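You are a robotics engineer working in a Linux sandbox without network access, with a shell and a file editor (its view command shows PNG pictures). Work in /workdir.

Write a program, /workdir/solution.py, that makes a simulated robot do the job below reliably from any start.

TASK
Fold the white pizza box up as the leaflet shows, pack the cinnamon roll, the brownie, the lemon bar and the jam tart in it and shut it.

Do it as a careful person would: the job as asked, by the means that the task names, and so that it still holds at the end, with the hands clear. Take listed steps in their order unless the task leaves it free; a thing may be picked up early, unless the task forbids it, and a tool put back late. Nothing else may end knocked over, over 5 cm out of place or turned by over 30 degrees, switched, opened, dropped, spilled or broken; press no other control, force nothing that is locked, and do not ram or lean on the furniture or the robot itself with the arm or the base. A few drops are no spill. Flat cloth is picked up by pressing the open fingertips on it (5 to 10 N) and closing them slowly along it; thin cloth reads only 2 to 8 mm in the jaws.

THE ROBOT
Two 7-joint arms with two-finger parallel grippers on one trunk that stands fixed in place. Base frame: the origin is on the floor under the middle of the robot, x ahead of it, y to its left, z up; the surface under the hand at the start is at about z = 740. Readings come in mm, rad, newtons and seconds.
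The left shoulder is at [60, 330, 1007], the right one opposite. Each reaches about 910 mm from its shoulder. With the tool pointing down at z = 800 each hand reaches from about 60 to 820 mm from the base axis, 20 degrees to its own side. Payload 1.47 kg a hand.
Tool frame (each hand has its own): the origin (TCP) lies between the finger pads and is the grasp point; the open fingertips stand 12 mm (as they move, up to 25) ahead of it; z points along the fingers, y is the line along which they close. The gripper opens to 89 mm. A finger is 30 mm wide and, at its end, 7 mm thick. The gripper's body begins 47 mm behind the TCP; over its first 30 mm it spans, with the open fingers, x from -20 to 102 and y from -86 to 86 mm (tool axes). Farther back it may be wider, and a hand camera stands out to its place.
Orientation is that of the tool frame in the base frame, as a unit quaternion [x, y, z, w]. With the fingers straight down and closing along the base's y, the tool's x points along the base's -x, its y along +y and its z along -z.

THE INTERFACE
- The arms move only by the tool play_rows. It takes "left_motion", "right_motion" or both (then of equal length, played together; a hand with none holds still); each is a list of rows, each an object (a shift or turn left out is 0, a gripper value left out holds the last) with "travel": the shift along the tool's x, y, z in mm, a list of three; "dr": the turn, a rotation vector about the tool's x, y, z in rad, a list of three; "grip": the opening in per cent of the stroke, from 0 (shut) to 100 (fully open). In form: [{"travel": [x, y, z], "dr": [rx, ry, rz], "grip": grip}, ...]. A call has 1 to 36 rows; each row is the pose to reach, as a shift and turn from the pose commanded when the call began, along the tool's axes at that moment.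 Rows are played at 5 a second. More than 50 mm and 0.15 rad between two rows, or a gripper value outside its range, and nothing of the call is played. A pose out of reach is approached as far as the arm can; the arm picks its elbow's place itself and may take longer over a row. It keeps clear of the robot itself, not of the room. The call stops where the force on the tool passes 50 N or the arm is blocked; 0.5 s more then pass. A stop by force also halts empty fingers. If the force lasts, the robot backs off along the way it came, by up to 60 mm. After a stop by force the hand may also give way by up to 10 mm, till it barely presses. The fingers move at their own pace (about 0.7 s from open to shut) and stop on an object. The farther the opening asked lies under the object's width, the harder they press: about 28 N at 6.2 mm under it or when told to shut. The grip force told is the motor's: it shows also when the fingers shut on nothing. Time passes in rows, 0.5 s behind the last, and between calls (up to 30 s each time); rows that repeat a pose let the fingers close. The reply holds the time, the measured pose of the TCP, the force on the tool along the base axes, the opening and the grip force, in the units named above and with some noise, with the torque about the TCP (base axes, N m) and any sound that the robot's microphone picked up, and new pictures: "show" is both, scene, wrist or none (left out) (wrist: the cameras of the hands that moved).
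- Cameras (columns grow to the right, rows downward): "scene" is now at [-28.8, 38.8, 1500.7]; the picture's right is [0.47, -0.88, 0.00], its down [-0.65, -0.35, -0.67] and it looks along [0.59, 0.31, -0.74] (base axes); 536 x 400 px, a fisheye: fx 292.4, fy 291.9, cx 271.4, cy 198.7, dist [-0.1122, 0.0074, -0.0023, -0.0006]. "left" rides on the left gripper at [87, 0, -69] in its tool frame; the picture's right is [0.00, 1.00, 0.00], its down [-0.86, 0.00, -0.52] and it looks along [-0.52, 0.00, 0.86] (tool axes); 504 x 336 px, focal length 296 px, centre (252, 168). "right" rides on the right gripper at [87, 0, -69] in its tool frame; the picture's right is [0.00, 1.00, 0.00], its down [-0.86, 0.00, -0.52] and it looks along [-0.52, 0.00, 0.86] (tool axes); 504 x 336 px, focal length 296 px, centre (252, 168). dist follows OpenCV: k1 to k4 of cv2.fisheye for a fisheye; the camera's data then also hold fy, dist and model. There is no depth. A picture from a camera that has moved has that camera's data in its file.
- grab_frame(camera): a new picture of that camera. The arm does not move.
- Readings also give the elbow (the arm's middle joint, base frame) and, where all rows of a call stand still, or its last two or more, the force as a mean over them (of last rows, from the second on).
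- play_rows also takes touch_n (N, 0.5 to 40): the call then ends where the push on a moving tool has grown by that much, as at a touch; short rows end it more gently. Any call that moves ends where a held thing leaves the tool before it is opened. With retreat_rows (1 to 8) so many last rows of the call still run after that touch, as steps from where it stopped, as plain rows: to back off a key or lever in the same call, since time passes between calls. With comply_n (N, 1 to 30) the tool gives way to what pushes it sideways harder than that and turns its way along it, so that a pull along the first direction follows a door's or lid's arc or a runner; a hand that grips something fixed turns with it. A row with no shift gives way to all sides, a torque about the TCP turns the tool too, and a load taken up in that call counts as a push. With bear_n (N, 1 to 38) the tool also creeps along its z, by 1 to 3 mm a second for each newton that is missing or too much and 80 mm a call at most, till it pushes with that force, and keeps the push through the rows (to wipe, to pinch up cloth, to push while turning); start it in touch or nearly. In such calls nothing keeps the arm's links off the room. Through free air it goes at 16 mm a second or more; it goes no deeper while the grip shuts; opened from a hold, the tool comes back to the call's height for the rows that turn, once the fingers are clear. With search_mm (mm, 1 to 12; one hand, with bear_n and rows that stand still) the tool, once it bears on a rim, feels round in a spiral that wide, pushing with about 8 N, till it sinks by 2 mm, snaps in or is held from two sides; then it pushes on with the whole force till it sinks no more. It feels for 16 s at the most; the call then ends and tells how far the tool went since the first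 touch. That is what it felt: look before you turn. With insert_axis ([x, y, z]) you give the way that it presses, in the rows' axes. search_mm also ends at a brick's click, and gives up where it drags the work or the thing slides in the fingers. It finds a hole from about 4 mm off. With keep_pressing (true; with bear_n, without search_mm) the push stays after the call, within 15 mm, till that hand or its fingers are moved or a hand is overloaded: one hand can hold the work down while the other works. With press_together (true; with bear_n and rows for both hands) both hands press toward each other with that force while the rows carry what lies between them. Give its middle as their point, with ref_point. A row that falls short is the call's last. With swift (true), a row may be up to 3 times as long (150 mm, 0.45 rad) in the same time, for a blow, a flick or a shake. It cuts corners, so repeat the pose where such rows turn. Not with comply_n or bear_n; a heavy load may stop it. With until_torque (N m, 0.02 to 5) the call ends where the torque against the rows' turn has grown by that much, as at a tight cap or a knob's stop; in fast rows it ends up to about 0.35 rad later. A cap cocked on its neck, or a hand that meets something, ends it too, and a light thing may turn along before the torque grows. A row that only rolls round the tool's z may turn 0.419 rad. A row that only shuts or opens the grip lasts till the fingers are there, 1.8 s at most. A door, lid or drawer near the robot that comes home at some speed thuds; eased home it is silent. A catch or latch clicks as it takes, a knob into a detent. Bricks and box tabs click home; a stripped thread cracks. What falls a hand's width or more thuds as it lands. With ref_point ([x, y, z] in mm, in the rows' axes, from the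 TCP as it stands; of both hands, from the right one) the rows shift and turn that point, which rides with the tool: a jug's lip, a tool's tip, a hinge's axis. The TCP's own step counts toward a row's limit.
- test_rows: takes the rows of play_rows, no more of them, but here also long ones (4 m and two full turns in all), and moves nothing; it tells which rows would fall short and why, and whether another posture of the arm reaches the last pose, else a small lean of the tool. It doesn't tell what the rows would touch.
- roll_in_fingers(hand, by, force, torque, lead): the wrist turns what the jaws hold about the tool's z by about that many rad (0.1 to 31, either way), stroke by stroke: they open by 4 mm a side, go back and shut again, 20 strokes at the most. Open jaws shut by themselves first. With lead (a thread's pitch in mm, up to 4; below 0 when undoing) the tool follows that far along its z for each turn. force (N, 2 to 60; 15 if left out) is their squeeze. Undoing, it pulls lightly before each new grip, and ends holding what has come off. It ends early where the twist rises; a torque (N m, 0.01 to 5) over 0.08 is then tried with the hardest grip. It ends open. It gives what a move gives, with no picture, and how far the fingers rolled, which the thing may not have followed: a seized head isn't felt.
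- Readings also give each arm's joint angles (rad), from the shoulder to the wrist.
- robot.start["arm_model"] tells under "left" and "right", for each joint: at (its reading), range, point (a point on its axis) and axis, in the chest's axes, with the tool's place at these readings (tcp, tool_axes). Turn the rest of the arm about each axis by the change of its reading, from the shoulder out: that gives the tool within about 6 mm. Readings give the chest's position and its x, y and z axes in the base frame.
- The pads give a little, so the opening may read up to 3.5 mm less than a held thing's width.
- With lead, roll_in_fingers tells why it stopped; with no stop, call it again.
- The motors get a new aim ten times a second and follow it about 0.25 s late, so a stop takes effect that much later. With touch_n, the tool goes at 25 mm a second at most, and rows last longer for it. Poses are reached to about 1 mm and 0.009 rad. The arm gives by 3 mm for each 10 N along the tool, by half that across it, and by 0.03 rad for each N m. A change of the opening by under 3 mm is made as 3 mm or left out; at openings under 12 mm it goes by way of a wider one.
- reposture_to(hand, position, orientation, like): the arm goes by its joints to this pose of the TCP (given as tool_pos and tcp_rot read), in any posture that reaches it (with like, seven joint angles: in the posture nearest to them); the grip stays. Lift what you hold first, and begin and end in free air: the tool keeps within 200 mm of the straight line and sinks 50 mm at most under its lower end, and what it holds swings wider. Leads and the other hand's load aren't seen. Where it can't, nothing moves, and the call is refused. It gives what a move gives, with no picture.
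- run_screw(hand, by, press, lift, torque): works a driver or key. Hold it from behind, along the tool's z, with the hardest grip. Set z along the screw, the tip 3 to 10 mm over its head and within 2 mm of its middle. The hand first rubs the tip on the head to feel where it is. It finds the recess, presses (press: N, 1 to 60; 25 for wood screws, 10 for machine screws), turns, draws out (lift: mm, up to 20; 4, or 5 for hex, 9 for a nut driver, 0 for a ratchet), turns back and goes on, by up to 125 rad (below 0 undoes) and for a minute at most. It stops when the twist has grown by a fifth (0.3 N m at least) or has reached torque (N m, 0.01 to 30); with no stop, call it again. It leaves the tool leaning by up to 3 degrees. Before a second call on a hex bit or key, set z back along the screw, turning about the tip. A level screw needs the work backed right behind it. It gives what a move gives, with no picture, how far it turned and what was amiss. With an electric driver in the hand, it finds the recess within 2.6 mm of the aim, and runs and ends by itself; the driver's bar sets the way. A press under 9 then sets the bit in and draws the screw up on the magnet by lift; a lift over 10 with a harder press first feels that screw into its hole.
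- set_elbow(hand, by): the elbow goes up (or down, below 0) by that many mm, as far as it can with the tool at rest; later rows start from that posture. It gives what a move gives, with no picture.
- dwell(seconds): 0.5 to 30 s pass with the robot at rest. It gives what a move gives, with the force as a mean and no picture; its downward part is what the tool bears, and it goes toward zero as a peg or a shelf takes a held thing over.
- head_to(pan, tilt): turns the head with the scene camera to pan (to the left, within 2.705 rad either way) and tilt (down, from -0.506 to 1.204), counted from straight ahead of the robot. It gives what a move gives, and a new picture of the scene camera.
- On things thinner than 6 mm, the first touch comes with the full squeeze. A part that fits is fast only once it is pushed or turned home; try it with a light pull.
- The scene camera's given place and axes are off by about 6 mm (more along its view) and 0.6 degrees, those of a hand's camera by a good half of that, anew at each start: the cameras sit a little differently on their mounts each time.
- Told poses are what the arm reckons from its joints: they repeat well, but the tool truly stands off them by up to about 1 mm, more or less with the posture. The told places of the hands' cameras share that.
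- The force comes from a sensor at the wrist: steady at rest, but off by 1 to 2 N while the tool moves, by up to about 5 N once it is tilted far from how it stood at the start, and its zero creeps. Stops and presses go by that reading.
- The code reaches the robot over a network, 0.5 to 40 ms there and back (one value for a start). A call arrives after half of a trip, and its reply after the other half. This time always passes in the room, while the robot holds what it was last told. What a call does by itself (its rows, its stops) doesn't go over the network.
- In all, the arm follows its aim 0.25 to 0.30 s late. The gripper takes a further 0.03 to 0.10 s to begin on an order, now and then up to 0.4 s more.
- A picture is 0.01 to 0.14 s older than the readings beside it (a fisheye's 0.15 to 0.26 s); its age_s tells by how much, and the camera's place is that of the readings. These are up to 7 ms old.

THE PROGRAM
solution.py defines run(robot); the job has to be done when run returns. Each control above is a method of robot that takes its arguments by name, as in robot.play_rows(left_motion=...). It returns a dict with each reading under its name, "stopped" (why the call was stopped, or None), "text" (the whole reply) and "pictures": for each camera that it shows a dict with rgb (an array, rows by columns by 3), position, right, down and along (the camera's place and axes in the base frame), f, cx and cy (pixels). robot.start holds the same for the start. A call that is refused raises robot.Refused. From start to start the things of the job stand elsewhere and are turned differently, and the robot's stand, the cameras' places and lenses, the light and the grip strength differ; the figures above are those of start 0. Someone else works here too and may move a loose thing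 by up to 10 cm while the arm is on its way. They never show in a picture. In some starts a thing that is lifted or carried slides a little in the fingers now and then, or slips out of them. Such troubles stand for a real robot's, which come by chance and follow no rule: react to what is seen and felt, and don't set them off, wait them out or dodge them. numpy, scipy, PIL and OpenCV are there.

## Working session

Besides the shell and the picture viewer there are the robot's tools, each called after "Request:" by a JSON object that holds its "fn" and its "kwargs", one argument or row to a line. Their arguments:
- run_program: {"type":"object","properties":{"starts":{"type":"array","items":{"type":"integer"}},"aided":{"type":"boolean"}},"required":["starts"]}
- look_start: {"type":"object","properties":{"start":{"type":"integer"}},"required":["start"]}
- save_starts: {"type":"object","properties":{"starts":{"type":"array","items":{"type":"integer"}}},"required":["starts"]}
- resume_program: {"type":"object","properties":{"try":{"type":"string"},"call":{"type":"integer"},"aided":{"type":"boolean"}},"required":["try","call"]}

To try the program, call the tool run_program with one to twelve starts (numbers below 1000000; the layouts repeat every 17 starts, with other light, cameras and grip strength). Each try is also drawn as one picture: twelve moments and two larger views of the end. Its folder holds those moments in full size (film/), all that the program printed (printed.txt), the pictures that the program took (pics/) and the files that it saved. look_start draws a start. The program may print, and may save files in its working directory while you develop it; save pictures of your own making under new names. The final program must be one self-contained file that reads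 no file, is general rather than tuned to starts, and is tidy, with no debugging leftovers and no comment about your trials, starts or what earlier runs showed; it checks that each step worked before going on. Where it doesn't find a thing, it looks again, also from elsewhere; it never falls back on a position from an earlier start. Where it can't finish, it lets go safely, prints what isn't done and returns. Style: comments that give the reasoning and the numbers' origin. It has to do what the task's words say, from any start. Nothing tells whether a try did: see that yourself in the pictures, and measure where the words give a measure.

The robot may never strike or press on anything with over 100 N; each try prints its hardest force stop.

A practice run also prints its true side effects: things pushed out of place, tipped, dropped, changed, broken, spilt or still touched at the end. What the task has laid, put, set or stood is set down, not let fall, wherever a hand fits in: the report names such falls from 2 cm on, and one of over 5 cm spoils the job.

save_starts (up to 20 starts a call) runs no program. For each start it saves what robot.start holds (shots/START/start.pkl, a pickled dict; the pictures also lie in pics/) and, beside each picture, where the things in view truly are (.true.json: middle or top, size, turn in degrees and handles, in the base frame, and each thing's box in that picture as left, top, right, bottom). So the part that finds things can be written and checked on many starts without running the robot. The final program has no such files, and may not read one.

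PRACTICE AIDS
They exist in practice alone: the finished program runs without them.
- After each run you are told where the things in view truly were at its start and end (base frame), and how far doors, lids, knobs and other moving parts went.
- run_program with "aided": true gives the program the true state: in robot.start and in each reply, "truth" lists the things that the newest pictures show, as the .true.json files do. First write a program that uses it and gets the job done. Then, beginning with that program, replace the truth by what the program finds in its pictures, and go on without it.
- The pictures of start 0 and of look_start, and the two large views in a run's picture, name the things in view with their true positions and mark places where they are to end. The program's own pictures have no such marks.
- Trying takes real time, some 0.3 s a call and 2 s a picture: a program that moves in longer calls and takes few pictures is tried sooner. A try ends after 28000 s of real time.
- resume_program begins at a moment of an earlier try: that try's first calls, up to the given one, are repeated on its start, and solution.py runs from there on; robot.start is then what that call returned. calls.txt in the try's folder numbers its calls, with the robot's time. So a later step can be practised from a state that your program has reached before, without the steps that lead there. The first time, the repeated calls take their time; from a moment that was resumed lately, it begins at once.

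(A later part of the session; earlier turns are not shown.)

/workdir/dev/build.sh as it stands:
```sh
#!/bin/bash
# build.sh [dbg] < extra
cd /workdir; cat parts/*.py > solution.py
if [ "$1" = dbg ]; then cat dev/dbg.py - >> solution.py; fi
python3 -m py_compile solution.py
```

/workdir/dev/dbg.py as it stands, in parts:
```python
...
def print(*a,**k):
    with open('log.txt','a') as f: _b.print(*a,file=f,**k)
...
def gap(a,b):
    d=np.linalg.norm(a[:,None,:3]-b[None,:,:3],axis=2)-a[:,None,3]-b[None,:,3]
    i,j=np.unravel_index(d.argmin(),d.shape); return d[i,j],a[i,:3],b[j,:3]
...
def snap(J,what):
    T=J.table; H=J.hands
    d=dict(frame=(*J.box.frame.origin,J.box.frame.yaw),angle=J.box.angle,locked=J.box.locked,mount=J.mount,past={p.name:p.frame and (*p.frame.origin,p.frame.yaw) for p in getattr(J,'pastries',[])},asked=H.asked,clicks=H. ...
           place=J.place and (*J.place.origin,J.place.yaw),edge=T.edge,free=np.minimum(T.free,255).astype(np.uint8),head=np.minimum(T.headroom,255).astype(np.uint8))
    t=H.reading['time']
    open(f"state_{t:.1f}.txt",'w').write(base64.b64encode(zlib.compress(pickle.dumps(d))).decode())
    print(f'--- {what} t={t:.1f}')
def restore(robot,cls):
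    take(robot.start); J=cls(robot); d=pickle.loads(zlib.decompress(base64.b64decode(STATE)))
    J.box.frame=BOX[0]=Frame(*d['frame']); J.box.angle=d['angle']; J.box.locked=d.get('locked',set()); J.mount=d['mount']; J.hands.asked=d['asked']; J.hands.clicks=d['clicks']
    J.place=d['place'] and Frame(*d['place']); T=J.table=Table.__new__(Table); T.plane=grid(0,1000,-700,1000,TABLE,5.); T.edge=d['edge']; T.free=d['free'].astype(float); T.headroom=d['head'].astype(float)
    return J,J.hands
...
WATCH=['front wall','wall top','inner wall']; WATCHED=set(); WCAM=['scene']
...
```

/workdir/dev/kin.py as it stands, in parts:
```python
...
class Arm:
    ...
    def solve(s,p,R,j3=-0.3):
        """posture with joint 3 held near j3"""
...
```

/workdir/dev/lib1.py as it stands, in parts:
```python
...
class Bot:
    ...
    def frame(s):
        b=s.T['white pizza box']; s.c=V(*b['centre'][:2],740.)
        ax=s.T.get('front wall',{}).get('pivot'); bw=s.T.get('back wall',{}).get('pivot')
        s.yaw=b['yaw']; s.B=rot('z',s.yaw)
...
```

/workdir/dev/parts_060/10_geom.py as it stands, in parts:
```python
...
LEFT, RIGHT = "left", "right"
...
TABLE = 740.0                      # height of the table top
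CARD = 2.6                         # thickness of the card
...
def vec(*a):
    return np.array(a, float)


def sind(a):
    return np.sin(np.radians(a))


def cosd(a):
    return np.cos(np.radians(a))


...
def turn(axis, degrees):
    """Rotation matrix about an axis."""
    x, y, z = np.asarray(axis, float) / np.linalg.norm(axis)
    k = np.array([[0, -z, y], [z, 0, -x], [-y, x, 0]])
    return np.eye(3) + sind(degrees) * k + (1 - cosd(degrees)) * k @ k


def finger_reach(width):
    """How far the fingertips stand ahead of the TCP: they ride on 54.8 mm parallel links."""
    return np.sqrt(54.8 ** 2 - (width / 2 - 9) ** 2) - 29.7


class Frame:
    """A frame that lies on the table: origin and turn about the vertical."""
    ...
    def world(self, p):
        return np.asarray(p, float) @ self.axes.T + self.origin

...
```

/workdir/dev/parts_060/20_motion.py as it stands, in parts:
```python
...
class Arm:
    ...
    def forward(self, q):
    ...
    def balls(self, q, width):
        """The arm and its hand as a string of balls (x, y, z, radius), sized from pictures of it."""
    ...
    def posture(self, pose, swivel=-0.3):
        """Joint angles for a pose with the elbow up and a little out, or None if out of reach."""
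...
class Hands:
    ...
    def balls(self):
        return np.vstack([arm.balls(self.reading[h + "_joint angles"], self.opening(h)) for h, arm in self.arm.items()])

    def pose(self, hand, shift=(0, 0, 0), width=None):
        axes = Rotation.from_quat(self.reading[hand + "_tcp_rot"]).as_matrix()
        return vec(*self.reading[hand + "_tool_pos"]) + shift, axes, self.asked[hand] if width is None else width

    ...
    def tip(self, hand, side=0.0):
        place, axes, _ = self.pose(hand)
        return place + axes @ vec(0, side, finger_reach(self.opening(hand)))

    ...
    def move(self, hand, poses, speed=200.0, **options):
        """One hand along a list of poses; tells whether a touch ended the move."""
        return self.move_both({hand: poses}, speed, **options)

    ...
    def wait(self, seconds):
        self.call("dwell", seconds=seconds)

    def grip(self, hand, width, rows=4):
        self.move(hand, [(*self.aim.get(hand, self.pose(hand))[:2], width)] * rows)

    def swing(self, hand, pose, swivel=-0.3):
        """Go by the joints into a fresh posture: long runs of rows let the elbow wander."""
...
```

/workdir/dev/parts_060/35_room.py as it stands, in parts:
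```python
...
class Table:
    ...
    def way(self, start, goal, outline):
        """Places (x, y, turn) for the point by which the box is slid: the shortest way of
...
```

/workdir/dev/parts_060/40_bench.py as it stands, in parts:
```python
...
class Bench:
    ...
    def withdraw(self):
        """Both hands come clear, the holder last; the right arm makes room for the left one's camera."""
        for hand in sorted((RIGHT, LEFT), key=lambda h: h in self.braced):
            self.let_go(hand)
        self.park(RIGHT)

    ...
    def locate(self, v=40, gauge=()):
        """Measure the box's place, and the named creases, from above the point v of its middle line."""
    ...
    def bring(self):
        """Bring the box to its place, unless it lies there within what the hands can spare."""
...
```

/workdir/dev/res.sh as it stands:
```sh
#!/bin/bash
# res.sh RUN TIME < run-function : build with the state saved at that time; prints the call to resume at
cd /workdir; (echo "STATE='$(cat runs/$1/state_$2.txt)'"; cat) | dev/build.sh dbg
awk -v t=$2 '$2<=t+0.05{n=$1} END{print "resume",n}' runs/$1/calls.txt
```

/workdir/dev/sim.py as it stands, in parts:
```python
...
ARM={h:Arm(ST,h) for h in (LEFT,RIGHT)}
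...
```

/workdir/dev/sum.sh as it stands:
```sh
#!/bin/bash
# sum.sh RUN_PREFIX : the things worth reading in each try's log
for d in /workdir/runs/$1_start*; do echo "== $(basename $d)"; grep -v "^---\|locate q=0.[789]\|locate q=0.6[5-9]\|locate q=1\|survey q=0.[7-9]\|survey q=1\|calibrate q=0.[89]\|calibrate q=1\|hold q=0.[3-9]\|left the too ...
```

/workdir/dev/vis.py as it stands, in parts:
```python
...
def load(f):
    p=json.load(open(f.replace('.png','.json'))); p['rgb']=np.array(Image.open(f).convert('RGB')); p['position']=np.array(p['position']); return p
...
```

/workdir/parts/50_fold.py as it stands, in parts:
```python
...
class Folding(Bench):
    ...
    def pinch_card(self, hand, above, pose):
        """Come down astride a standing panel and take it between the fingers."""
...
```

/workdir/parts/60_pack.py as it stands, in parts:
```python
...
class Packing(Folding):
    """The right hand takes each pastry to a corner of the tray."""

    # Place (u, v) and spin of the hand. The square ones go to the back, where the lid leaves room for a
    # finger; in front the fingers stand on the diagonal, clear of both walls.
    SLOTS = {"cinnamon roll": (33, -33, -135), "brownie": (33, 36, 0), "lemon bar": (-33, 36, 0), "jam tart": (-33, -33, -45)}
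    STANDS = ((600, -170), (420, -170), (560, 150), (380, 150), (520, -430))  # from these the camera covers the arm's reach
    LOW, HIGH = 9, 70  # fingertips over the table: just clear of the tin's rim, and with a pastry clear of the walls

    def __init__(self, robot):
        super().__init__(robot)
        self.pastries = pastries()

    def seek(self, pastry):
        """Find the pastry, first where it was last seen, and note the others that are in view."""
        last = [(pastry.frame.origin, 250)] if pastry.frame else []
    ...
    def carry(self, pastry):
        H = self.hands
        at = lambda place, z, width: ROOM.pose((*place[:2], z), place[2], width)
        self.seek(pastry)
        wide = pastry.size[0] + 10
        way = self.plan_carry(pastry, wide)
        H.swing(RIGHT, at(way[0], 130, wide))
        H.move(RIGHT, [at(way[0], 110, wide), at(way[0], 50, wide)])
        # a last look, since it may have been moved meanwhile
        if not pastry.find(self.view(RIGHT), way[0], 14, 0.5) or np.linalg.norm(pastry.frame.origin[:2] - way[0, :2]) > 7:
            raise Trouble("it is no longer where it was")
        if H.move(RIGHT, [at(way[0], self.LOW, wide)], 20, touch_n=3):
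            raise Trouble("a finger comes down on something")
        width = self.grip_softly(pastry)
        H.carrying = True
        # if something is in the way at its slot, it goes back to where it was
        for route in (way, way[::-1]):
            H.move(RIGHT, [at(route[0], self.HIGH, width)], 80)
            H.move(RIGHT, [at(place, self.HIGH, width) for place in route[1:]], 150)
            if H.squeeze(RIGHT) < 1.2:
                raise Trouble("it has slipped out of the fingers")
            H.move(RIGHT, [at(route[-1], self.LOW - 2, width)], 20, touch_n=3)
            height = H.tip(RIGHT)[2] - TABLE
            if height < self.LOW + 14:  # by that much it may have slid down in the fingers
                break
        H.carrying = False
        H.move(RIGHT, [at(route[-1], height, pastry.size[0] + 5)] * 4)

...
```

```bash
cd /workdir; dev/sum.sh 064; cp -r parts dev/parts_064; grep -h "  grip " runs/064*/log.txt | awk '{print $2,$(NF-7),$(NF-6),$(NF-5)}' | sort | tr '\n' ';'; echo; python3 dev/lifts.py 064 | tail -50
```

```text
== 064_start0
The box is folded, packed and shut.
[447 t=914] end bw=89 lbe=90 rbe=90 ([434.0, 150.0, 741.0], 0.0, 0)
128 59 55 44 43 44 66 113 51 51 50 35 35 28 30 
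== 064_start1
The box is folded, packed and shut.
[427 t=839] end bw=89 lbe=90 rbe=90 ([408.0, 137.0, 741.0], 0.0, 0)
93 54 51 43 41 41 62 111 53 49 49 31 26 29 29 
== 064_start16
The box is folded, packed and shut.
[440 t=888] end bw=87 lbe=89 ([477.0, 141.0, 741.0], 1.0, 0)
131 58 53 45 43 43 67 81 64 51 49 34 28 29 31 
== 064_start19
The box is folded, packed and shut.
[396 t=803] end bw=87 lbe=89 l=93 rbe=89 ([387.0, 180.0, 741.0], 1.0, 0)
96 55 52 47 42 43 63 52 52 52 49 31 30 29 33 
== 064_start2
Packing the jam tart: a finger comes down on something
The box is folded, packed and shut.
[407 t=833] end bw=87 lbe=89 llw=93 l=94 rbe=90 ([390.0, 186.0, 741.0], 0.0, 0)
      2 --- carry jam tart
96 56 54 43 43 42 65 55 53 53 50 33 30 30 19 32 
== 064_start3
The box is folded, packed and shut.
[409 t=844] end bw=88 lbe=89 l=93 rbe=89 ([432.0, 184.0, 741.0], 1.0, 0)
99 57 54 45 42 44 90 53 52 52 50 30 32 32 35 
== 064_start5
The box is folded, packed and shut.
[425 t=862] end bw=87 lbe=89 ([440.0, 140.0, 741.0], 1.0, 0)
101 57 53 45 45 43 92 83 50 49 50 31 28 27 30 
== 064_start8
The box is folded, packed and shut.
[438 t=888] end bw=87 lbe=89 rbe=89 ([430.0, 147.0, 741.0], 0.0, 0)
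134 58 53 44 43 42 65 84 62 54 50 34 28 29 31 
brownie 42.0 F 2.6;brownie 42.0 F 3.1;brownie 42.0 F 3.6;brownie 42.1 F 2.3;brownie 42.1 F 2.3;brownie F 2.5 score;brownie F 2.6 score;brownie F 3.0 score;cinnamon 42.8 F 2.2;cinnamon 42.8 F 3.1;cinnamon 43.6 F 3.0;cinnamon 44.4 F 2.9;cinnamon 44.9 F 4.1;cinnamon 45.2 F 2.6;cinnamon 45.5 F 2.3;cinnamon F 2.6 score;jam 45.7 F 4.1;jam 47.2 F 2.9;jam 47.2 F 3.2;jam 47.4 F 2.4;jam 47.5 F 2.2;jam 47.5 F 2.8;jam 47.6 F 2.5;jam F 2.3 score;lemon 41.0 F 3.0;lemon 41.1 F 3.4;lemon 41.2 F 2.7;lemon 41.2 F 3.1;lemon 41.2 F 3.3;lemon 41.3 F 3.3;lemon 41.3 F 3.5;lemon F 2.6 score;
near side
 /064_start0 x  -1.5 F [11.  3.  7.] hold F [-7.  1. 26.] -> F [12.  1.  1.] holder moved [-0.6 -0. ] F [-8.  2. 24.]
 /064_start1 x  -1.4 F [11.  3.  7.] hold F [-6.  1. 26.] -> F [11.  1.  1.] holder moved [-0.6 -0. ] F [-8.  2. 25.]
 064_start16 x  -2.8 F [12.  4.  8.] hold F [-6.  2. 25.] -> F [12. -0.  2.] holder moved [-0.6 -0. ] F [-8.  2. 24.]
 064_start19 x  -2.7 F [10.  4.  7.] hold F [-6.  2. 26.] -> F [12.  2.  1.] holder moved [-0.6 -0.1] F [-7.  2. 24.]
 /064_start2 x  -0.9 F [11.  4.  8.] hold F [-6.  1. 25.] -> F [12.  1.  2.] holder moved [-0.7 -0. ] F [-8.  2. 24.]
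 /064_start3 x  -1.7 F [11.  3.  8.] hold F [-6.  2. 24.] -> F [11.  0.  1.] holder moved [-0.5 -0. ] F [-8.  2. 23.]
 /064_start5 x  -0.3 F [11.  3.  7.] hold F [-6.  2. 26.] -> F [12.  1.  1.] holder moved [-0.6 -0.1] F [-7.  2. 24.]
 /064_start8 x  -1.1 F [11.  4.  8.] hold F [-6.  2. 24.] -> F [12.  1.  2.] holder moved [-0.6 -0.1] F [-8.  2. 25.]
far side
 /064_start0 x  -2.0 F [10.  0.  4.] hold F [-7. -3. 24.] -> F [11.  0.  2.] holder moved [-0.3  0.2] F [-8. -3. 25.]
 /064_start1 x  -2.8 F [9. 0. 5.] hold F [-6. -2. 25.] -> F [11.  1.  1.] holder moved [-0.3  0.2] F [-6. -1. 25.]
 064_start16 x  -1.0 F [10. -1.  4.] hold F [-8. -4. 25.] -> F [11.  2.  2.] holder moved [-0.3  0.5] F [-8. -4. 25.]
 064_start19 x  -1.3 F [10.  0.  5.] hold F [-7. -4. 26.] -> F [11.  2.  2.] holder moved [-0.3  0.3] F [-8. -4. 26.]
 /064_start2 x  -0.2 F [10.  0.  4.] hold F [-7. -4. 26.] -> F [11.  2.  1.] holder moved [-0.3  0.3] F [-8. -4. 26.]
 /064_start3 x  -1.1 F [11. -1.  2.] hold F [-6. -4. 25.] -> F [11.  2.  2.] holder moved [-0.4  0.4] F [-7. -4. 25.]
 /064_start5 x  -1.0 F [11. -1.  3.] hold F [-8. -3. 25.] -> F [11. -0.  2.] holder moved [-0.1  0.3] F [-8. -3. 26.]
 /064_start8 x  -1.5 F [10.  1.  4.] hold F [-6. -3. 25.] -> F [11.  1.  3.] holder moved [-0.6  0.2] F [-7. -3. 26.]
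near wing
 /064_start0 x  -0.8 F [13. -1.  9.] hold F [-7. -0. 24.] -> F [12.  0.  1.] holder moved [0. 0.] F [-6. -0. 24.]
 /064_start1 x  -1.0 F [13. -2.  8.] hold F [-7. -1. 24.] -> F [11. -0.  2.] holder moved [-0.   0.1] F [-8. -1. 24.]
 064_start16 x  -2.4 F [12. -1.  8.] hold F [-6.  1. 25.] -> F [12. -1.  2.] holder moved [-0.1 -0.1] F [-7.  1. 25.]
 064_start19 x  -2.3 F [12. -3.  5.] hold F [-7.  1. 25.] -> F [12. -0.  3.] holder moved [0.1 0. ] F [-7.  1. 25.]
 /064_start2 x  -3.4 F [12. -2.  8.] hold F [-7.  1. 24.] -> F [12. -2.  1.] holder moved [-0.1 -0. ] F [-7.  1. 24.]
 /064_start3 x  -2.8 F [14. -3.  9.] hold F [-8.  1. 24.] -> F [13. -1.  2.] holder moved [0. 0.] F [-8.  1. 24.]
 /064_start5 x  -1.9 F [14.  0. 10.] hold F [-5.  2. 24.] -> F [12. -2.  2.] holder moved [-0.3 -0. ] F [-6.  1. 24.]
 /064_start8 x  -1.3 F [12. -2.  9.] hold F [-7. -0. 25.] -> F [12.  0.  2.] holder moved [0.1 0. ] F [-7. -0. 25.]
far wing
 /064_start0 x  -2.1 F [10.  0.  4.] hold F [-8. -5. 25.] -> F [12.  2.  2.] holder moved [-0.3  0.3] F [-8. -5. 25.]
 /064_start1 x  -2.6 F [ 8. -0.  6.] hold F [-7. -3. 25.] -> F [12.  2.  2.] holder moved [-0.1  0.1] F [-7. -3. 25.]
 064_start16 x  -0.8 F [11.  1.  3.] hold F [-7. -4. 25.] -> F [0. 0. 0.] holder moved [-0.3  0.4] F [-7. -4. 25.]
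 064_start16 x  -1.8 F [10.  1.  4.] hold F [-7. -4. 25.] -> F [10.  0.  3.] holder moved [0.  0.1] F [-7. -4. 25.]
 064_start19 x  -1.1 F [11.  1.  2.] hold F [-7. -6. 24.] -> F [11.  2.  2.] holder moved [-0.3  0.4] F [-7. -6. 25.]
 /064_start2 x  -0.1 F [10.  0.  4.] hold F [-6. -5. 24.] -> F [12.  2.  1.] holder moved [-0.5  0.5] F [-6. -4. 25.]
 /064_start3 x  -0.8 F [9. 0. 6.] hold F [-7. -5. 25.] -> F [12.  2.  1.] holder moved [-0.2  0.3] F [-7. -5. 25.]
 /064_start5 x  -1.2 F [10.  1.  4.] hold F [-7. -5. 25.] -> F [12.  2.  2.] holder moved [-0.3  0.4] F [-8. -5. 25.]
 /064_start8 x  -1.9 F [9. 0. 5.] hold F [-7. -5. 24.] -> F [0. 0. 0.] holder moved [-0.2  0.4] F [-6. -4. 24.]
 /064_start8 x  -2.0 F [9. 0. 5.] hold F [-6. -4. 24.] -> F [11.  1.  2.] holder moved [0. 0.] F [-7. -4. 24.]
flap
 /064_start0 x  -1.2 F [11.  1.  4.] hold F [-9.  4. 24.] -> F [11.  0.  4.] holder moved [0.1 0. ] F [-9.  4. 24.]
 /064_start1 x  -1.9 F [10.  0.  5.] hold F [-8.  3. 25.] -> F [11.  0.  5.] holder moved [0.1 0. ] F [-8.  3. 25.]
 064_start16 x  -2.6 F [9. 1. 7.] hold F [-7.  2. 24.] -> F [12. -1.  4.] holder moved [-0.1 -0. ] F [-7.  2. 24.]
 064_start19 x  -2.1 F [11.  2.  4.] hold F [-8.  2. 25.] -> F [11.  0.  4.] holder moved [0. 0.] F [-9.  2. 25.]
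 /064_start2 x  -1.5 F [10.  2.  6.] hold F [-8.  3. 25.] -> F [12.  0.  4.] holder moved [ 0.1 -0.1] F [-9.  3. 24.]
 /064_start3 x  -1.2 F [10.  1.  5.] hold F [-9.  2. 24.] -> F [11. -1.  4.] holder moved [-0.1 -0.1] F [-9.  2. 24.]
 /064_start5 x  -0.4 F [12.  0.  4.] hold F [-9.  4. 25.] -> F [11.  0.  4.] holder moved [0.1 0. ] F [-9.  5. 25.]
 /064_start8 x  -0.9 F [10.  1.  7.] hold F [-8.  3. 25.] -> F [11. -0.  4.] holder moved [0.1 0. ] F [-8.  3. 25.]
```

```bash
cd /workdir; grep -n "carry:\|look:" runs/064_start2/calls.log | tail -22 | cut -c1-200; grep -A3 "carry jam" runs/064_start2/log.txt | cut -c1-160; ls runs/064_start2 | tr '\n' ' '
```

```text
398:359 look:615 t=728 gap 151 r tip [-54.6  10.2 194.1] F [ 0.2 -0.1  0.3] w 88.8 g 0 
399:360 look:616 t=729 gap 151 
401:361 look:614 t=731 gap 425 r tip [ 177.4 -446.7  143.8] F [ 0.2 -0.3  0.3] w 88.8 g 0 q [ 0.5  0.  -0.3  2.3 -0.1  0.4  0.2] 
402:362 look:615 t=732 gap 425 r tip [ 177.6 -446.3  144. ] F [-0.  -0.4  0.2] w 88.8 g 0 
403:363 look:616 t=733 gap 425 
404:364 carry:1137 t=735 gap 424 r tip [ 232.2 -446.3  138.7] F [-0.1 -0.1  0.5] w 88.8 g 0 q [ 0.4  0.4 -0.3  1.7  0.1  1.   0.7] 
405:365 carry:1138 t=736 gap 429 r tip [ 231.5 -445.9   50.4] F [0.2 0.1 0.4] w 61.9 g 0 
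406:366 carry:1140 t=737 gap 429 
407:367 carry:1142 t=740 gap 434 r tip [ 231.8 -446.4    9.5] F [ 0.2 -0.8  1.7] w 61.9 g 0 
409:369 carry:1148 t=744 gap 427 r tip [ 231.3 -446.8   70.3] F [ 0.2 -0.3  0. ] w 47.2 g 3 
410:370 carry:1149 t=748 gap 212 r tip [-31.1 -31.4  70.7] F [-0.2 -0.1  0.2] w 47.2 g 3 
411:371 carry:1152 t=752 gap 204 r tip [-33.2 -32.9   7.7] F [0.5 0.1 0.5] w 47.2 g 3 STOP stopped in row 16 (right hand): the force on the tool change
412:372 carry:1157 t=754 gap 204 r tip [-33.4 -32.6   7.8] F [ 0.1 -0.2 -0.1] w 56.4 g 0 
414:374 look:614 t=756 gap 152 r tip [-50.1  10.1 185.5] F [ 0.2 -0.1  0. ] w 56.4 g 0 q [ 1.4  0.4 -0.3  1.7 -0.3  1.   1.3] 
415:375 look:615 t=758 gap 151 r tip [-53.8  10.4 194.3] F [ 0.4 -0.2  0. ] w 88.3 g 0 
416:376 look:616 t=758 gap 151 
442:401 look:614 t=822 gap 475 l tip [-23.1  30.2 282.4] F [ 0.2 -0.   0. ] w 82.3 g 0 q [ 0.8 -0.8 -0.3  2.6 -0.4  1.1  0.7] 
443:402 look:615 t=823 gap 471 l tip [-24.   30.2 283.4] F [ 0.   0.3 -0.1] w 88.8 g 0 
444:403 look:616 t=824 gap 471 
446:404 look:614 t=828 gap 436 l tip [-47.9  -0.5 178.7] F [-0.1  0.1  0. ] w 88.8 g 0 q [ 0.8 -0.7 -0.3  2.8 -0.4  0.9 -2.3] 
447:405 look:615 t=829 gap 436 l tip [-47.9  -0.6 179. ] F [-0.2  0.1  0. ] w 88.8 g 0 
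448:406 look:616 t=830 gap 436 
--- carry jam tart t=709.8
Packing the jam tart: a finger comes down on something
  tray [('cin', 0.93, 32.0, -36.0), ('bro', 0.89, 33.0, 35.0), ('lem', 0.87, -33.0, 35.0)]
--- carry jam tart t=728.9
  grip jam tart ask 46.0 is 47.2 F 2.9 score 0.95 off [1.6 0.4]
  tray [('cin', 0.93, 32.0, -36.0), ('bro', 0.89, 33.0, 35.0), ('lem', 0.89, -33.0, 35.0), ('jam', 0.94, -34.0, -33.0)]
--- Shutting the lid t=761.4
calls.log calls.txt film film.png log.txt pics printed.txt solution.py state_153.3.txt state_207.6.txt state_251.2.txt state_294.8.txt state_336.8.txt state_402.5.txt state_458.3.txt state_511.6.txt state_565.5.txt state_615.5.txt state_648.9.txt state_679.6.txt state_709.8.txt state_728.9.txt state_761.4.txt state_96.9.txt 
```

View /workdir/runs/064_start3/film.png

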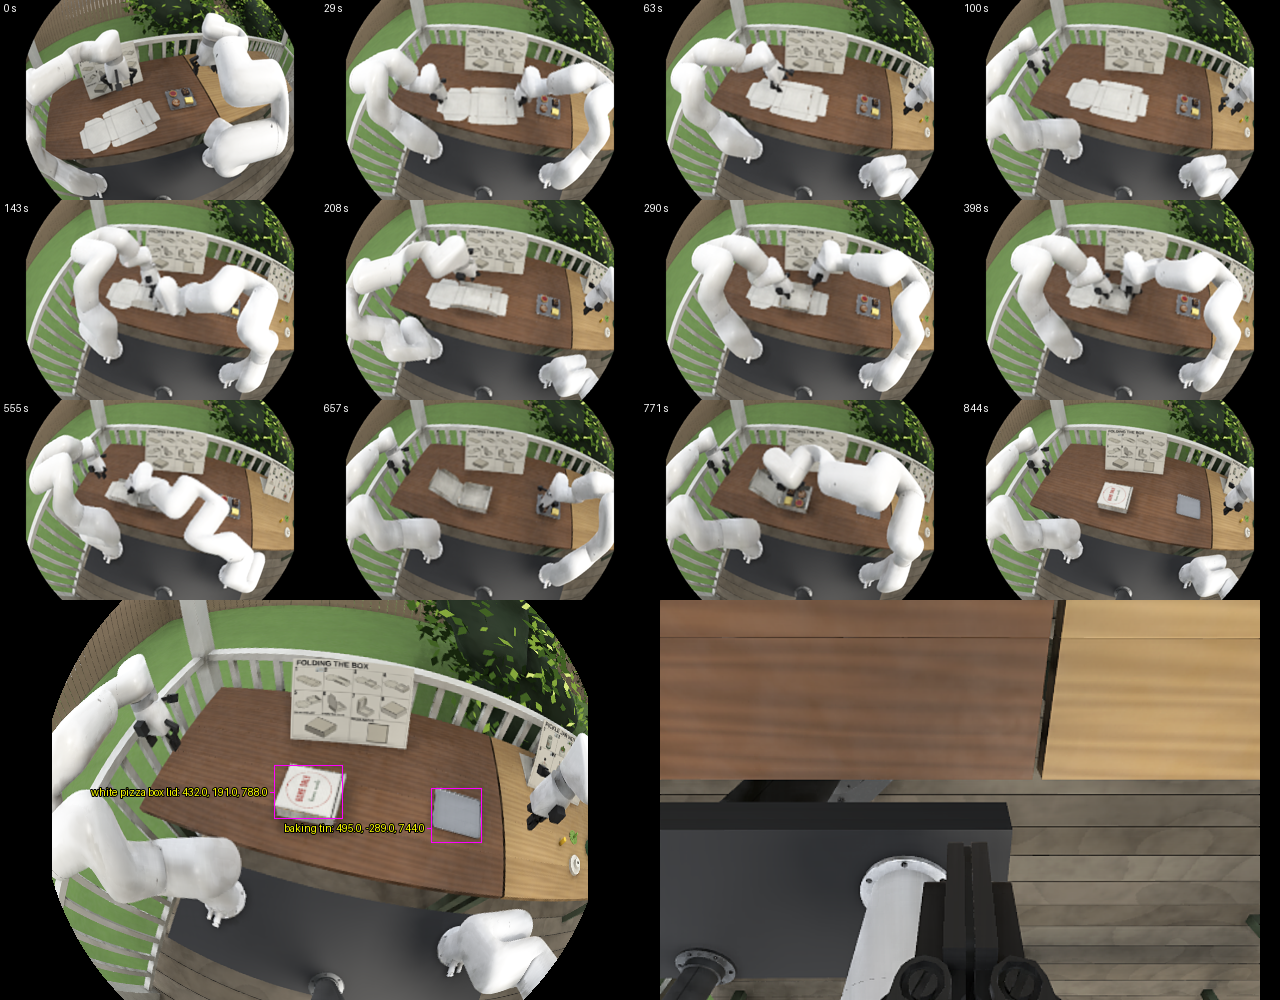

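```bash
cd /workdir; sed -n 386,397p runs/064_start2/calls.log | cut -c1-220; for d in runs/060_start* runs/064_start*; do grep -h "carry:11[34][0-9]" $d/calls.log | awk '/tip/' | grep -E "tip \[ *[-0-9.]+ +[-0-9.]+ +(8|9|10|11)\.[0-9]*\]" | sed -E 's/.*tip \[ *[-0-9.]+ +[-0-9.]+ +([0-9.]+) *\] F \[([^]]*)\].*/\1:\2/' | tr -s ' ' | tr '\n' '|'; echo; done
```

```text
348 look:615 t=709 gap 152 r tip [-53.8  10.5 194.1] F [ 0.1 -0.5  0.3] w 88.8 g 0 
349 look:616 t=710 gap 152 
[349 t=710] in_tray q=0.76 [391.1 188.1] 0.3 err [ 1.  -0.2] 0.2 fw=90/89 wt=90/85 iw=90/94 bw=38/39 l=1/-1 f=72/71 ns=90/90 nfe=90/90 nbe=79/86 nw=92/94 fs=90 ffe=90 fbe=71 fw=91
350 look:614 t=713 gap 424 r tip [ 177.2 -444.2  143.8] F [ 0.4 -0.3  0.4] w 88.8 g 0 q [ 0.5  0.  -0.4  2.3 -0.1  0.4  0.2] 
351 look:615 t=715 gap 424 r tip [ 177.5 -445.3  143.7] F [-0.  -0.2  0.4] w 88.8 g 0 
352 look:616 t=716 gap 424 
353 carry:1137 t=718 gap 423 r tip [ 231.8 -446.3  138.6] F [-0.1 -0.1  0.2] w 88.8 g 0 q [ 0.4  0.4 -0.3  1.7  0.1  1.   0.7] 
354 carry:1138 t=719 gap 428 r tip [ 231.9 -446.1   50.4] F [0.4 0.2 0.6] w 61.9 g 0 
355 carry:1140 t=720 gap 428 
356 carry:1142 t=723 gap 434 r tip [ 232.  -445.9    9.3] F [ 0.2 -0.4  1. ] w 61.9 g 0 STOP stopped in row 11 (right hand): the force on the tool change
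357 let_go:633 t=725 gap 424 r tip [ 231.1 -445.9  109.8] F [-0.  -0.2  0.3] w 61.9 g 0 
358 look:614 t=727 gap 151 r tip [-51.6  10.1 186.3] F [ 0.5 -0.1 -0.1] w 61.9 g 0 q [ 1.4  0.4 -0.3  1.7 -0.3  1.   1.3] 
8.9:-0.3 -0.4 0.2|8.3:-0.4 -0.4 0.1|8.4:-0.3 -0.4 0.2|8.6:-0.4 -0.5 0.3|
8.7:-0.2 0.1 0.1|8.5:-0.6 0. 0.8|8.8:-0.5 -0.1 1. |8.9:-0.6 -0.1 0.3|
9.1:-0.1 -0.4 1.5|8.9: 0.1 -0.6 1.7|9.3:-0. -0.6 1.7|8.9:-0. -0.6 1.8|
8.1: 0.4 -0.3 0.6|9.6: 0.4 -0.4 0.6|8.8: 0.5 -0.2 0.6|9.2: 0.6 -0.4 0.7|
8.6: 0.4 -0.1 0. |8.8:0.4 0.1 0. |8.4:0.2 0.3 0.1|8.9:0.2 0.6 0.2|
8.7:-0.1 0.1 -0.8|8.5:-0.2 0. -0.7|8.2:-0.2 -0.1 -1.1|9.2:-0.2 0. -0.9|
8.2:-0.4 -0.2 0. |9.3:-0.2 -0.1 -0.1|8.6:-0.2 -0.2 -0.5|8.4:-0.6 -0.4 -0.3|
9.2: 0.1 -0.7 0.4|8.2: 0.3 -0.7 0.6|9.1: 0.6 -0.8 0.5|8.9: 0.5 -0.7 0.5|
8.9:-0.4 -0.6 0.1|8.1:-0.2 -0.7 -0.1|9.1:-0.6 -0.9 -0.1|8.9:-0.6 -1. -0.1|
8.8:-0. -0.3 0.3|8.4: 0.2 -0.3 0.1|8.9: 0.7 0.3 -0.3|9.7:0.2 0.2 0.3|
9.2:-0.1 0.1 -0.1|9.1:-0.3 0.2 0.2|8.5:-0.4 0.1 -0.1|
8.6:-0.4 0.1 -0.1|8.5:-0.3 0. -0.5|9.2:-0.1 -0.2 -0.3|8.6:-0.1 0.1 -0.2|
8.5:-0.5 0.5 -0.2|8.6:-0.5 0.4 0.1|8.5:-0.1 0.5 0.1|8.7:-0.3 0.5 0. |
8.9:-0.4 -0.2 0.4|8.5:-0.5 -0.6 -0.1|8.9:-0.6 -0.2 0.4|9.2:-0.2 -0.3 0.4|
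8.7:0.8 0.4 1.1|8.9:0.5 0.3 0.7|9.1:0.6 0.3 1.1|8.8:0.7 0.1 1.1|
8.5: 0.3 -0.6 0.3|8.4: 0.1 -0.5 -0.1|8.4:-0.1 -0.6 0.3|9.1:-0.1 -0.6 0.2|
9.1:-0. -0.5 0.1|8.6: 0.5 -0.1 0.2|9.3: 0.2 -0.4 1. |9.5: 0.2 -0.8 1.7|
9.1: 0.5 0.1 -0.2|9.3: 0.1 0.3 -0.1|8.9: 0.1 -0. -0.2|8.6: 0.3 0.1 -0.1|
8.8:-0.4 -0.1 0.4|8.4: 0.1 -0. 0.2|8.6:-0.6 0. 0.3|8.8:0.2 0.3 0.4|
8.9:-0.6 0.3 -0.6|8.8:-0.1 0.1 -0.1|8.2:-0.5 0.3 0.1|
```

```bash
cd /workdir; python3 - <<'E'
p='parts/60_pack.py'; s=open(p).read()
s=s.replace('''        if H.move(RIGHT, [at(way[0], self.LOW, wide)], 20, touch_n=3):
            raise''','''        H.move(RIGHT, [at(way[0], self.LOW, wide)], 20, touch_n=3)
        if H.tip(RIGHT)[2] > TABLE + self.LOW + 4:
            raise''').replace("LOW, HIGH = 9, 70","LOW, HIGH = 10, 70").replace("self.LOW - 2, width)], 20","self.LOW - 3, width)], 20").replace("height < self.LOW + 14","height < self.LOW + 13")
open(p,'w').write(s)
E
awk '/t=4[6-9][0-9]|t=5[0-9][0-9]|t=6[0-3][0-9]/' runs/064_start3/calls.log | grep "act:8\|act:10\|pinch_card" | sed -E 's/ +/ /g; s/ g [0-9]+//g' | cut -c1-170; grep "^---" runs/064_start3/log.txt | tr '\n' ' '; python3 -c "
import pickle;s=pickle.load(open('shots/2/start.pkl','rb'));print(s['arm_model']['left']['range'])"
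```

```text
230 act:869 t=463 gap 55 l tip [-102.5 218.3 8.3] F [-0.4 -0. -0.4] w 35.6 r tip [ 4.8 176.1 3.2] F [ 7. -1.9 24.9] w 0.0 
231 act:870 t=464 gap 54 l tip [-94. 216.9 12.8] F [-6.3 1.1 -0.7] w 36.7 r tip [ 4.7 176.1 3.2] F [ 7.7 -1.1 24.2] w 0.0 
232 act:872 t=467 gap 30 l tip [-38.1 217.5 20. ] F [-4. -1.6 2.8] w 24.1 r tip [ 4.7 176.1 3.2] F [ 7.4 -1.2 24.3] w 0.0 
233 act:874 t=474 gap 30 l tip [-37.5 217.6 19.3] F [-2.7 -0.5 2.7] w 24.1 r tip [ 4.7 176.1 3.2] F [ 7.3 -1.4 24.5] w 0.0 
234 act:878 t=476 gap 69 l tip [-87.9 237.8 91.9] F [ 0.1 -0.3 -0.3] w 35.6 r tip [ 4.6 176.1 3.2] F [ 7. -1.7 24.9] w 0.0 
255 act:869 t=516 gap 52 l tip [104.1 225.1 8.4] F [ 0.1 0.5 -0.2] w 36.0 r tip [-14.7 180.2 4.8] F [-7.3 -5.4 24.9] w 0.0 
256 act:870 t=517 gap 53 l tip [ 94.8 224.6 15.5] F [ 4.1 0. -0.5] w 36.4 r tip [-14.7 180.2 4.8] F [-7.5 -5.9 25.2] w 0.0 
257 act:872 t=520 gap 42 l tip [ 41.6 225.5 22.4] F [ 1.7 -0.2 4.5] w 24.5 r tip [-14.7 180.2 4.8] F [-7.3 -5.7 24.9] w 0.0 
258 act:874 t=527 gap 41 l tip [ 41.2 225.5 21.9] F [ 1.2 -0.4 3.8] w 24.5 r tip [-14.6 180.2 4.8] F [-6.9 -5.2 24.7] w 0.0 
259 act:878 t=529 gap 84 l tip [ 88.9 244.2 91. ] F [-0.1 -0. -0.1] w 36.4 r tip [-14.6 180.3 4.8] F [-7.4 -5.6 25.2] w 0.0 
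280 act:869 t=568 gap 78 l tip [ 0.8 323.2 7.3] F [ 0.1 -0. -0.2] w 35.6 r tip [ 1.6 179.3 3.2] F [-2.3 -9.1 24.5] w 0.0 
281 act:870 t=570 gap 81 l tip [ 0.2 314.7 15.6] F [ 0.9 3.2 -0.2] w 36.4 r tip [ 1.6 179.3 3.2] F [-2.4 -9.3 24.7] w 0.0 
282 act:872 t=572 gap 39 l tip [ 0.3 271.3 31.6] F [0.6 2.5 1.9] w 24.5 r tip [ 1.6 179.3 3.2] F [-2.2 -9.2 24.5] w 0.0 
283 act:874 t=580 gap 38 l tip [ 0.3 270.3 31.3] F [1.7 1.7 2.1] w 24.5 r tip [ 1.6 179.4 3.2] F [-2. -8.5 24.1] w 0.0 
284 act:878 t=582 gap 80 l tip [ -0.1 310. 91.3] F [ 0.3 -0.2 -0.2] w 36.4 r tip [ 1.6 179.5 3.2] F [-1.8 -8.2 24.1] w 0.0 
292 act:1028 t=596 gap 530 l tip [ 76.2 223.2 119.9] F [ 0.8 -0.3 0. ] w 88.9 q [-0.3 0.5 -0.3 1.9 0.8 1.5 -2.5] 
293 act:1029 t=598 gap 530 l tip [ 76.1 213.1 111.9] F [ 0.7 -0.3 0. ] w 25.9 
294 act:1028 t=601 gap 242 r tip [-81.5 -41.8 110.8] F [-0.1 0.2 -0.3] w 0.0 q [ 1.2 0.2 -0.2 2.2 0.7 0.5 1.9] 
295 act:1029 t=602 gap 242 r tip [-81.4 -41.4 110.3] F [ 0.1 -0. -0.3] w 24.1 
296 pinch_card:915 t=603 gap 236 r tip [-81.1 -42.5 64.1] F [ 0. 0.5 -0.4] w 24.1 
297 pinch_card:916 t=605 gap 233 r tip [-81.4 -42.6 20.8] F [ 0.2 0.3 -0.4] w 24.1 
298 pinch_card:918 t=607 gap 232 r tip [-81.9 -41.7 20.8] F [0.7 0.6 1.3] w 2.9 
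299 pinch_card:915 t=608 gap 231 l tip [ 76. 213.7 61.5] F [0.7 0.1 0.1] w 25.9 r tip [-82.1 -41.8 20.7] F [ 0.1 -0. 2.8] w 2.9 
300 pinch_card:916 t=610 gap 228 l tip [ 75.9 213. 19.6] F [ 0.7 -0. 0. ] w 25.9 r tip [-82.1 -41.9 20.7] F [0.4 0.8 2.1] w 2.9 
301 pinch_card:918 t=612 gap 228 l tip [ 75.8 213.8 20.1] F [0.9 0.1 0.3] w 2.9 r tip [-82.3 -41.9 20.6] F [-0.3 -0.2 3. ] w 3.2 
302 act:1032 t=615 gap 26 l tip [ 76.5 57.2 126.4] F [2.6 3.8 1.5] w 2.9 r tip [-81.5 -43.8 20.7] F [-1. -1.3 4.4] w 3.2 
303 act:1033 t=623 gap 27 l tip [ 76.5 56.1 126.2] F [2.1 3.1 0.8] w 2.9 r tip [-81.9 -44.7 20.5] F [-2.2 -4.1 5. ] w 3.2 
304 act:1035 t=625 gap 163 l tip [ 75.9 145.9 115.2] F [1.5 1.5 0.7] w 2.9 
305 act:1036 t=626 gap 162 l tip [ 75.9 145.8 114.9] F [ 0.3 -0.2 0.1] w 25.9 
306 act:1037 t=628 gap 209 l tip [ 76. 146.6 235. ] F [ 0.7 0.1 -0.1] w 25.9 
--- Folding the near side t=99.6 --- Folding the far side t=156.6 --- Folding the back ears t=210.7 --- Folding the front ears t=255.9 --- Creasing the front wall t=298.9 --- Locking the front wall t=342.9 --- Folding the near wing t=433.3 --- Folding the far wing t=486.7 --- Folding the flap t=539.6 --- Raising the lid t=592.0 --- carry cinnamon roll t=642.4 --- carry brownie t=673.3 --- carry lemon bar t=705.3 --- carry jam tart t=738.1 --- Shutting the lid t=774.0 [[-3.05433, 3.05433], [-2.02458, 2.05949], [-3.05433, 3.05433], [-0.05236, 3.15905], [-3.05433, 3.05433], [-1.65806, 3.10669], [-3.05433, 3.05433]]
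```

```bash
cd /workdir; cat > dev/air.py <<'E'
exec(open('/workdir/dev/sim.py').read())
def lidpose(B,th,su,cam,a,r,s,w,du=0,dn=0):
    # hand along the crease, rolled by a about it; tip r from the crease
    L=B.axes@turn((1,0,0),th); o=B.world((0,86.6,1.3))+L@vec(su*76.5,46.7,0)
    roll=turn((0,-su,0),a)
    base=np.array([[cam,0,0],[0,0,cam],[0,-1,0]],float).T   # x, y, z columns
    R=L@roll@base
    tip=o+L@(roll@vec(su*r,s,0)+vec(su*du,0,dn))
    return tip-R[:,2]*finger_reach(w),R,w
def track(arm,poses,q):
    out=[]
    for place,axes,_ in poses:
        for _ in range(80):
            at,rot,points,ja=arm.forward(q)
            e=np.r_[(place-at)/300,Rotation.from_matrix(axes@rot.T).as_rotvec()]
            if np.abs(e).max()<1e-3: break
            J=np.vstack([np.cross(ja,at-points).T/300,ja.T])
            st=J.T@np.linalg.solve(J@J.T+1e-3*np.eye(6),e); q=q+st*min(1,.2/np.abs(st).max())
        out.append(q)
    return np.array(out)
if __name__=='__main__':
  for bx,by in ((385,185),(405,137),(432,185),(490,140)):
    B=Frame(bx,by,740,0); print('box',bx,by)
    pr=B.pose((0,55,3),180,0,(0,-20)); qr=ARM[RIGHT].posture(pr,-.7)
    for su in (-1,1):
        for cam in (-1,1):
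            P=[lidpose(B,39,su,cam,a,24,132,3) for a in range(0,101,10)]
            assert np.linalg.det(P[0][1])>0
            q=ARM[LEFT].posture(P[0])
            if q is None: print(su,cam,'none'); continue
            Q=track(ARM[LEFT],P,q)
            g=min(gap(balls(ARM[LEFT],x,3),balls(ARM[RIGHT],qr,0))[0] for x in Q[::5])
            print(su,cam,Q[0],Q[-1],'gap %.0f'%g)
E
python3 dev/air.py
```

```text
box 385 185
-1 -1 [-0.6 -0.  -0.3  2.5  0.5  1.4  2. ] [-0.6 -0.1 -0.2  2.5  0.6  1.5  3.8] gap 144
-1 1 [-0.6 -0.  -0.3  2.5  0.5  1.4 -1.2] [-0.6 -0.1 -0.2  2.5  0.6  1.5  0.7] gap 144
1 -1 [-0.3  0.4 -0.3  2.   0.8  1.5  2.2] [-0.5  0.3 -0.2  2.1  0.7  1.5  0.4] gap 144
1 1 [-0.3  0.4 -0.3  2.   0.8  1.5 -1. ] [-0.5  0.3 -0.2  2.1  0.7  1.5 -2.7] gap 144
box 405 137
-1 -1 [-0.4 -0.1 -0.3  2.6  0.6  1.4  2.1] [-0.5 -0.1 -0.2  2.6  0.6  1.4  3.9] gap 144
-1 1 [-0.4 -0.1 -0.3  2.6  0.6  1.4 -1.1] [-0.5 -0.1 -0.2  2.6  0.6  1.4  0.7] gap 144
1 -1 [-0.2  0.4 -0.3  2.   0.9  1.4  2.2] [-0.3  0.2 -0.2  2.1  0.8  1.4  0.5] gap 144
1 1 [-0.2  0.4 -0.3  2.   0.9  1.4 -0.9] [-0.3  0.2 -0.2  2.1  0.8  1.4 -2.6] gap 144
box 432 185
-1 -1 [-0.5  0.1 -0.3  2.4  0.6  1.4  2. ] [-0.4  0.  -0.3  2.4  0.6  1.5  3.8] gap 144
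-1 1 [-0.5  0.1 -0.3  2.4  0.6  1.4 -1.1] [-0.4  0.  -0.3  2.4  0.6  1.5  0.7] gap 144
1 -1 [-0.3  0.5 -0.3  1.8  0.8  1.5  2.2] [-0.4  0.4 -0.1  1.9  0.8  1.5  0.5] gap 144
1 1 [-0.3  0.5 -0.3  1.8  0.8  1.5 -0.9] [-0.4  0.4 -0.1  1.9  0.8  1.5 -2.6] gap 144
box 490 140
-1 -1 [-0.3  0.1 -0.3  2.4  0.7  1.4  2.1] [-0.2  0.1 -0.3  2.3  0.8  1.4  3.9] gap 144
-1 1 [-0.3  0.1 -0.3  2.4  0.7  1.4 -1. ] [-0.2  0.1 -0.3  2.3  0.8  1.4  0.8] gap 144
1 -1 [-0.2  0.6 -0.3  1.6  0.9  1.5  2.3] [-0.3  0.5 -0.1  1.8  0.8  1.4  0.6] gap 144
1 1 [-0.2  0.6 -0.3  1.6  0.9  1.5 -0.8] [-0.3  0.5 -0.1  1.8  0.8  1.4 -2.5] gap 144
```

```bash
cd /workdir; cat > dev/r_air.py <<'E'
def tipped(self, hinge_v, v, lean):
    box=self.box
    def side(a, width, n=22):
        slant = 90 - box.angle["far side"]
        place, axes, _ = box.frame.pose((81.4 + n * sind(slant), v, n * cosd(slant)), 270, width, (slant, lean))
        hinge, tip = box.frame.world((0, hinge_v, CARD / 2)), turn(box.frame.axes[:, 0], -np.sign(hinge_v) * a)
        return hinge + tip @ (place - hinge), tip @ axes, width
    return side
def run(robot):
    J,H=restore(robot,Job); box=J.box
    J.bring()
    WATCH[:]=['back wall','lid','left back ear']; WATCHED.update(['run'])
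    side=tipped(J,86.6,0,-35)
    H.swing(LEFT,side(0,30,130)); H.grip(LEFT,30,1)
    J.pinch_card(LEFT, side(0, 30, 70), side(0, 30))
    H.move(LEFT, [side(a, 0) for a in range(8, 49, 8)], 80)
    H.move(LEFT, [side(a, 0) for a in range(56, 89, 8)], 80)
    H.wait(7)
    H.move(LEFT, [side(a, 0) for a in range(81, 40, -8)], 80)
    H.move(LEFT, [side(a, 0) for a in range(33, 0, -8)], 80)
    H.grip(LEFT, 30, 3)
    H.move(LEFT, [side(0, 30, 90)])
    box.angle.update({"back wall": 39.0, "lid": 1.0})
    J.withdraw()
    J.locate(100, ["back wall"])
    snap(J,'raised')
E
dev/res.sh 064_start3 433.3 < dev/r_air.py
```

```text
resume 239
```

Request:
{"fn": "resume_program", "kwargs": {
  "try": "064_start3",
  "call": 239,
  "aided": true
}}

```text
start 3: the program ran to its end; ended at 470 s after 26 calls; force stops 0; side effects: none; picture: runs/065_start3/film.png
truly, at the start (base frame, mm): white pizza box middle [418.0, 75.0, 741.0], turned 12.0 degrees; cinnamon roll middle [461.0, -244.0, 758.0], turned -3.0 degrees; white pizza box inside top [418.0, 77.0, 743.0], turned 12.0 degrees; brownie middle [528.0, -334.0, 755.0], turned 2.0 degrees; lemon bar middle [456.0, -330.0, 755.0], turned -7.0 degrees; jam tart middle [533.0, -248.0, 754.0], turned -3.0 degrees; white pizza box right side middle [521.0, 97.0, 741.0], turned to 0.0 degrees (shut 90.0, open 0.0); white pizza box front wall middle [442.0, -33.0, 741.0], turned to -0.0 degrees (shut 90.0, open 0.0); white pizza box right front ear middle [545.0, -13.0, 741.0], turned to -0.0 degrees (shut 90.0, open 0.0); white pizza box wall top middle [447.0, -59.0, 741.0], turned to -0.0 degrees (shut 90.0, open 0.0); white pizza box inner wall middle [453.0, -85.0, 741.0], turned to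 0.0 degrees (shut 90.0, open 0.0); white pizza box left side middle [316.0, 53.0, 741.0], turned to 0.0 degrees (shut 90.0, open 0.0); white pizza box back wall middle [395.0, 183.0, 741.0], turned to -0.0 degrees (shut 90.0, open 0.0); white pizza box left front ear middle [339.0, -57.0, 741.0], turned to -0.0 degrees (shut 90.0, open 0.0); white pizza box right back ear middle [498.0, 204.0, 741.0], turned to 0.0 degrees (shut 90.0, open 0.0); white pizza box left back ear middle [293.0, 160.0, 741.0], turned to 0.0 degrees (shut 90.0, open 0.0)
truly, at the end (base frame, mm): white pizza box middle [428.0, 181.0, 741.0], turned -1.0 degrees; cinnamon roll middle [461.0, -244.0, 758.0], turned -3.0 degrees; white pizza box inside top [428.0, 182.0, 743.0], turned -1.0 degrees; brownie middle [528.0, -334.0, 755.0], turned 2.0 degrees; lemon bar middle [456.0, -330.0, 755.0], turned -7.0 degrees; jam tart middle [533.0, -248.0, 754.0], turned -3.0 degrees; white pizza box lid middle [430.0, 373.0, 815.0], turned to -0.8 degrees (shut 90.0, open 0.0); white pizza box lid flap middle [431.0, 456.0, 872.0], turned to 0.0 degrees (shut 90.0, open 0.0); white pizza box left lid wing middle [335.0, 377.0, 817.0], turned to 0.0 degrees (shut 90.0, open 0.0); white pizza box right lid wing middle [526.0, 375.0, 817.0], turned to 0.2 degrees (shut 90.0, open 0.0); white pizza box left back ear middle [374.0, 267.0, 765.0], turned to 84.2 degrees (shut 90.0, open 0.0); white pizza box back wall middle [429.0, 287.0, 755.0], turned to 35.3 degrees (shut 90.0, open 0.0); white pizza box right back ear middle [484.0, 266.0, 765.0], turned to 84.8 degrees (shut 90.0, open 0.0); white pizza box left side middle [346.0, 182.0, 765.0], turned to 89.1 degrees (shut 90.0, open 0.0);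 white pizza box right side middle [510.0, 180.0, 765.0], turned to 89.5 degrees (shut 90.0, open 0.0); white pizza box wall top middle [427.0, 97.0, 789.0], turned to 89.1 degrees (shut 90.0, open 0.0)
truly, parts that move: white pizza box right side turns from 90 (shut) to 0 (open) degrees: 0 at the start, 0 to 144.4 on the way, 89.5 at the end; white pizza box front wall turns from 90 (shut) to 0 (open) degrees: -0 at the start, -2.9 to 90.6 on the way, 89.4 at the end; white pizza box right front ear turns from 90 (shut) to 0 (open) degrees: -0 at the start, -23.1 to 155.3 on the way, 89.6 at the end; white pizza box wall top turns from 90 (shut) to 0 (open) degrees: -0 at the start, -0.1 to 97.7 on the way, 89.1 at the end; white pizza box inner wall turns from 90 (shut) to 0 (open) degrees: 0 at the start, 0 to 100.2 on the way, 90.1 at the end; white pizza box left side turns from 90 (shut) to 0 (open) degrees: 0 at the start, 0 to 146.5 on the way, 89.1 at the end; white pizza box back wall turns from 90 (shut) to 0 (open) degrees: -0 at the start, -1.9 to 88 on the way, 35.3 at the end; white pizza box left front ear turns from 90 (shut) to 0 (open) degrees: -0 at the start, -27.9 to 156.6 on the way, 89.6 at the end
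```

```bash
cd /workdir; d=$(ls -d runs/* | tail -1); echo $d; cut -c1-210 $d/log.txt; tail -5 $d/printed.txt; ls $d/pics | tail -12 | tr '\n' ' '
```

```text
runs/065_start3
  run:1450 t=436 gap 346 | bw=-0
  run:1450 t=437 gap 346 l [83 1 130] F[-0 -0 -0] w30 | bw=-0
  run:1452 t=445 gap 494 l [82 44 81] F[0 -0 3] w3 | bw=47 lbe=86
  run:1453 t=448 gap 530 l [82 103 89] F[-0 -1 3] w3 | bw=88 l=-0
  run:1454 t=456 gap 530 | bw=88 l=-0
  run:1455 t=458 gap 486 l [82 36 74] F[-0 1 2] w3 | bw=41 lbe=85
  run:1456 t=462 gap 360 l [82 0 23] F[-0 -0 -0] w3 | bw=35
  run:1457 t=463 gap 360 l [82 0 23] F[0 -0 -0] w30 | bw=35
  run:1458 t=464 gap 349 l [81 0 91] F[-0 -0 -0] w30 | bw=35
[16 t=470] locate q=0.79 [428.1 178.3] -0.4 err [-0.1 -2.5] 0.2 fw=90 wt=90/89 iw=90 bw=34/35 l=1/-1 ns=90/89 nfe=90 nbe=80/84 fs=90/90 ffe=90 fbe=77/85
--- raised t=470.0
294_scene.json 294_scene.png 296_scene.json 296_scene.png 298_scene.json 298_scene.png 300_scene.json 300_scene.png 302_scene.json 302_scene.png 307_left.json 307_left.png 
```

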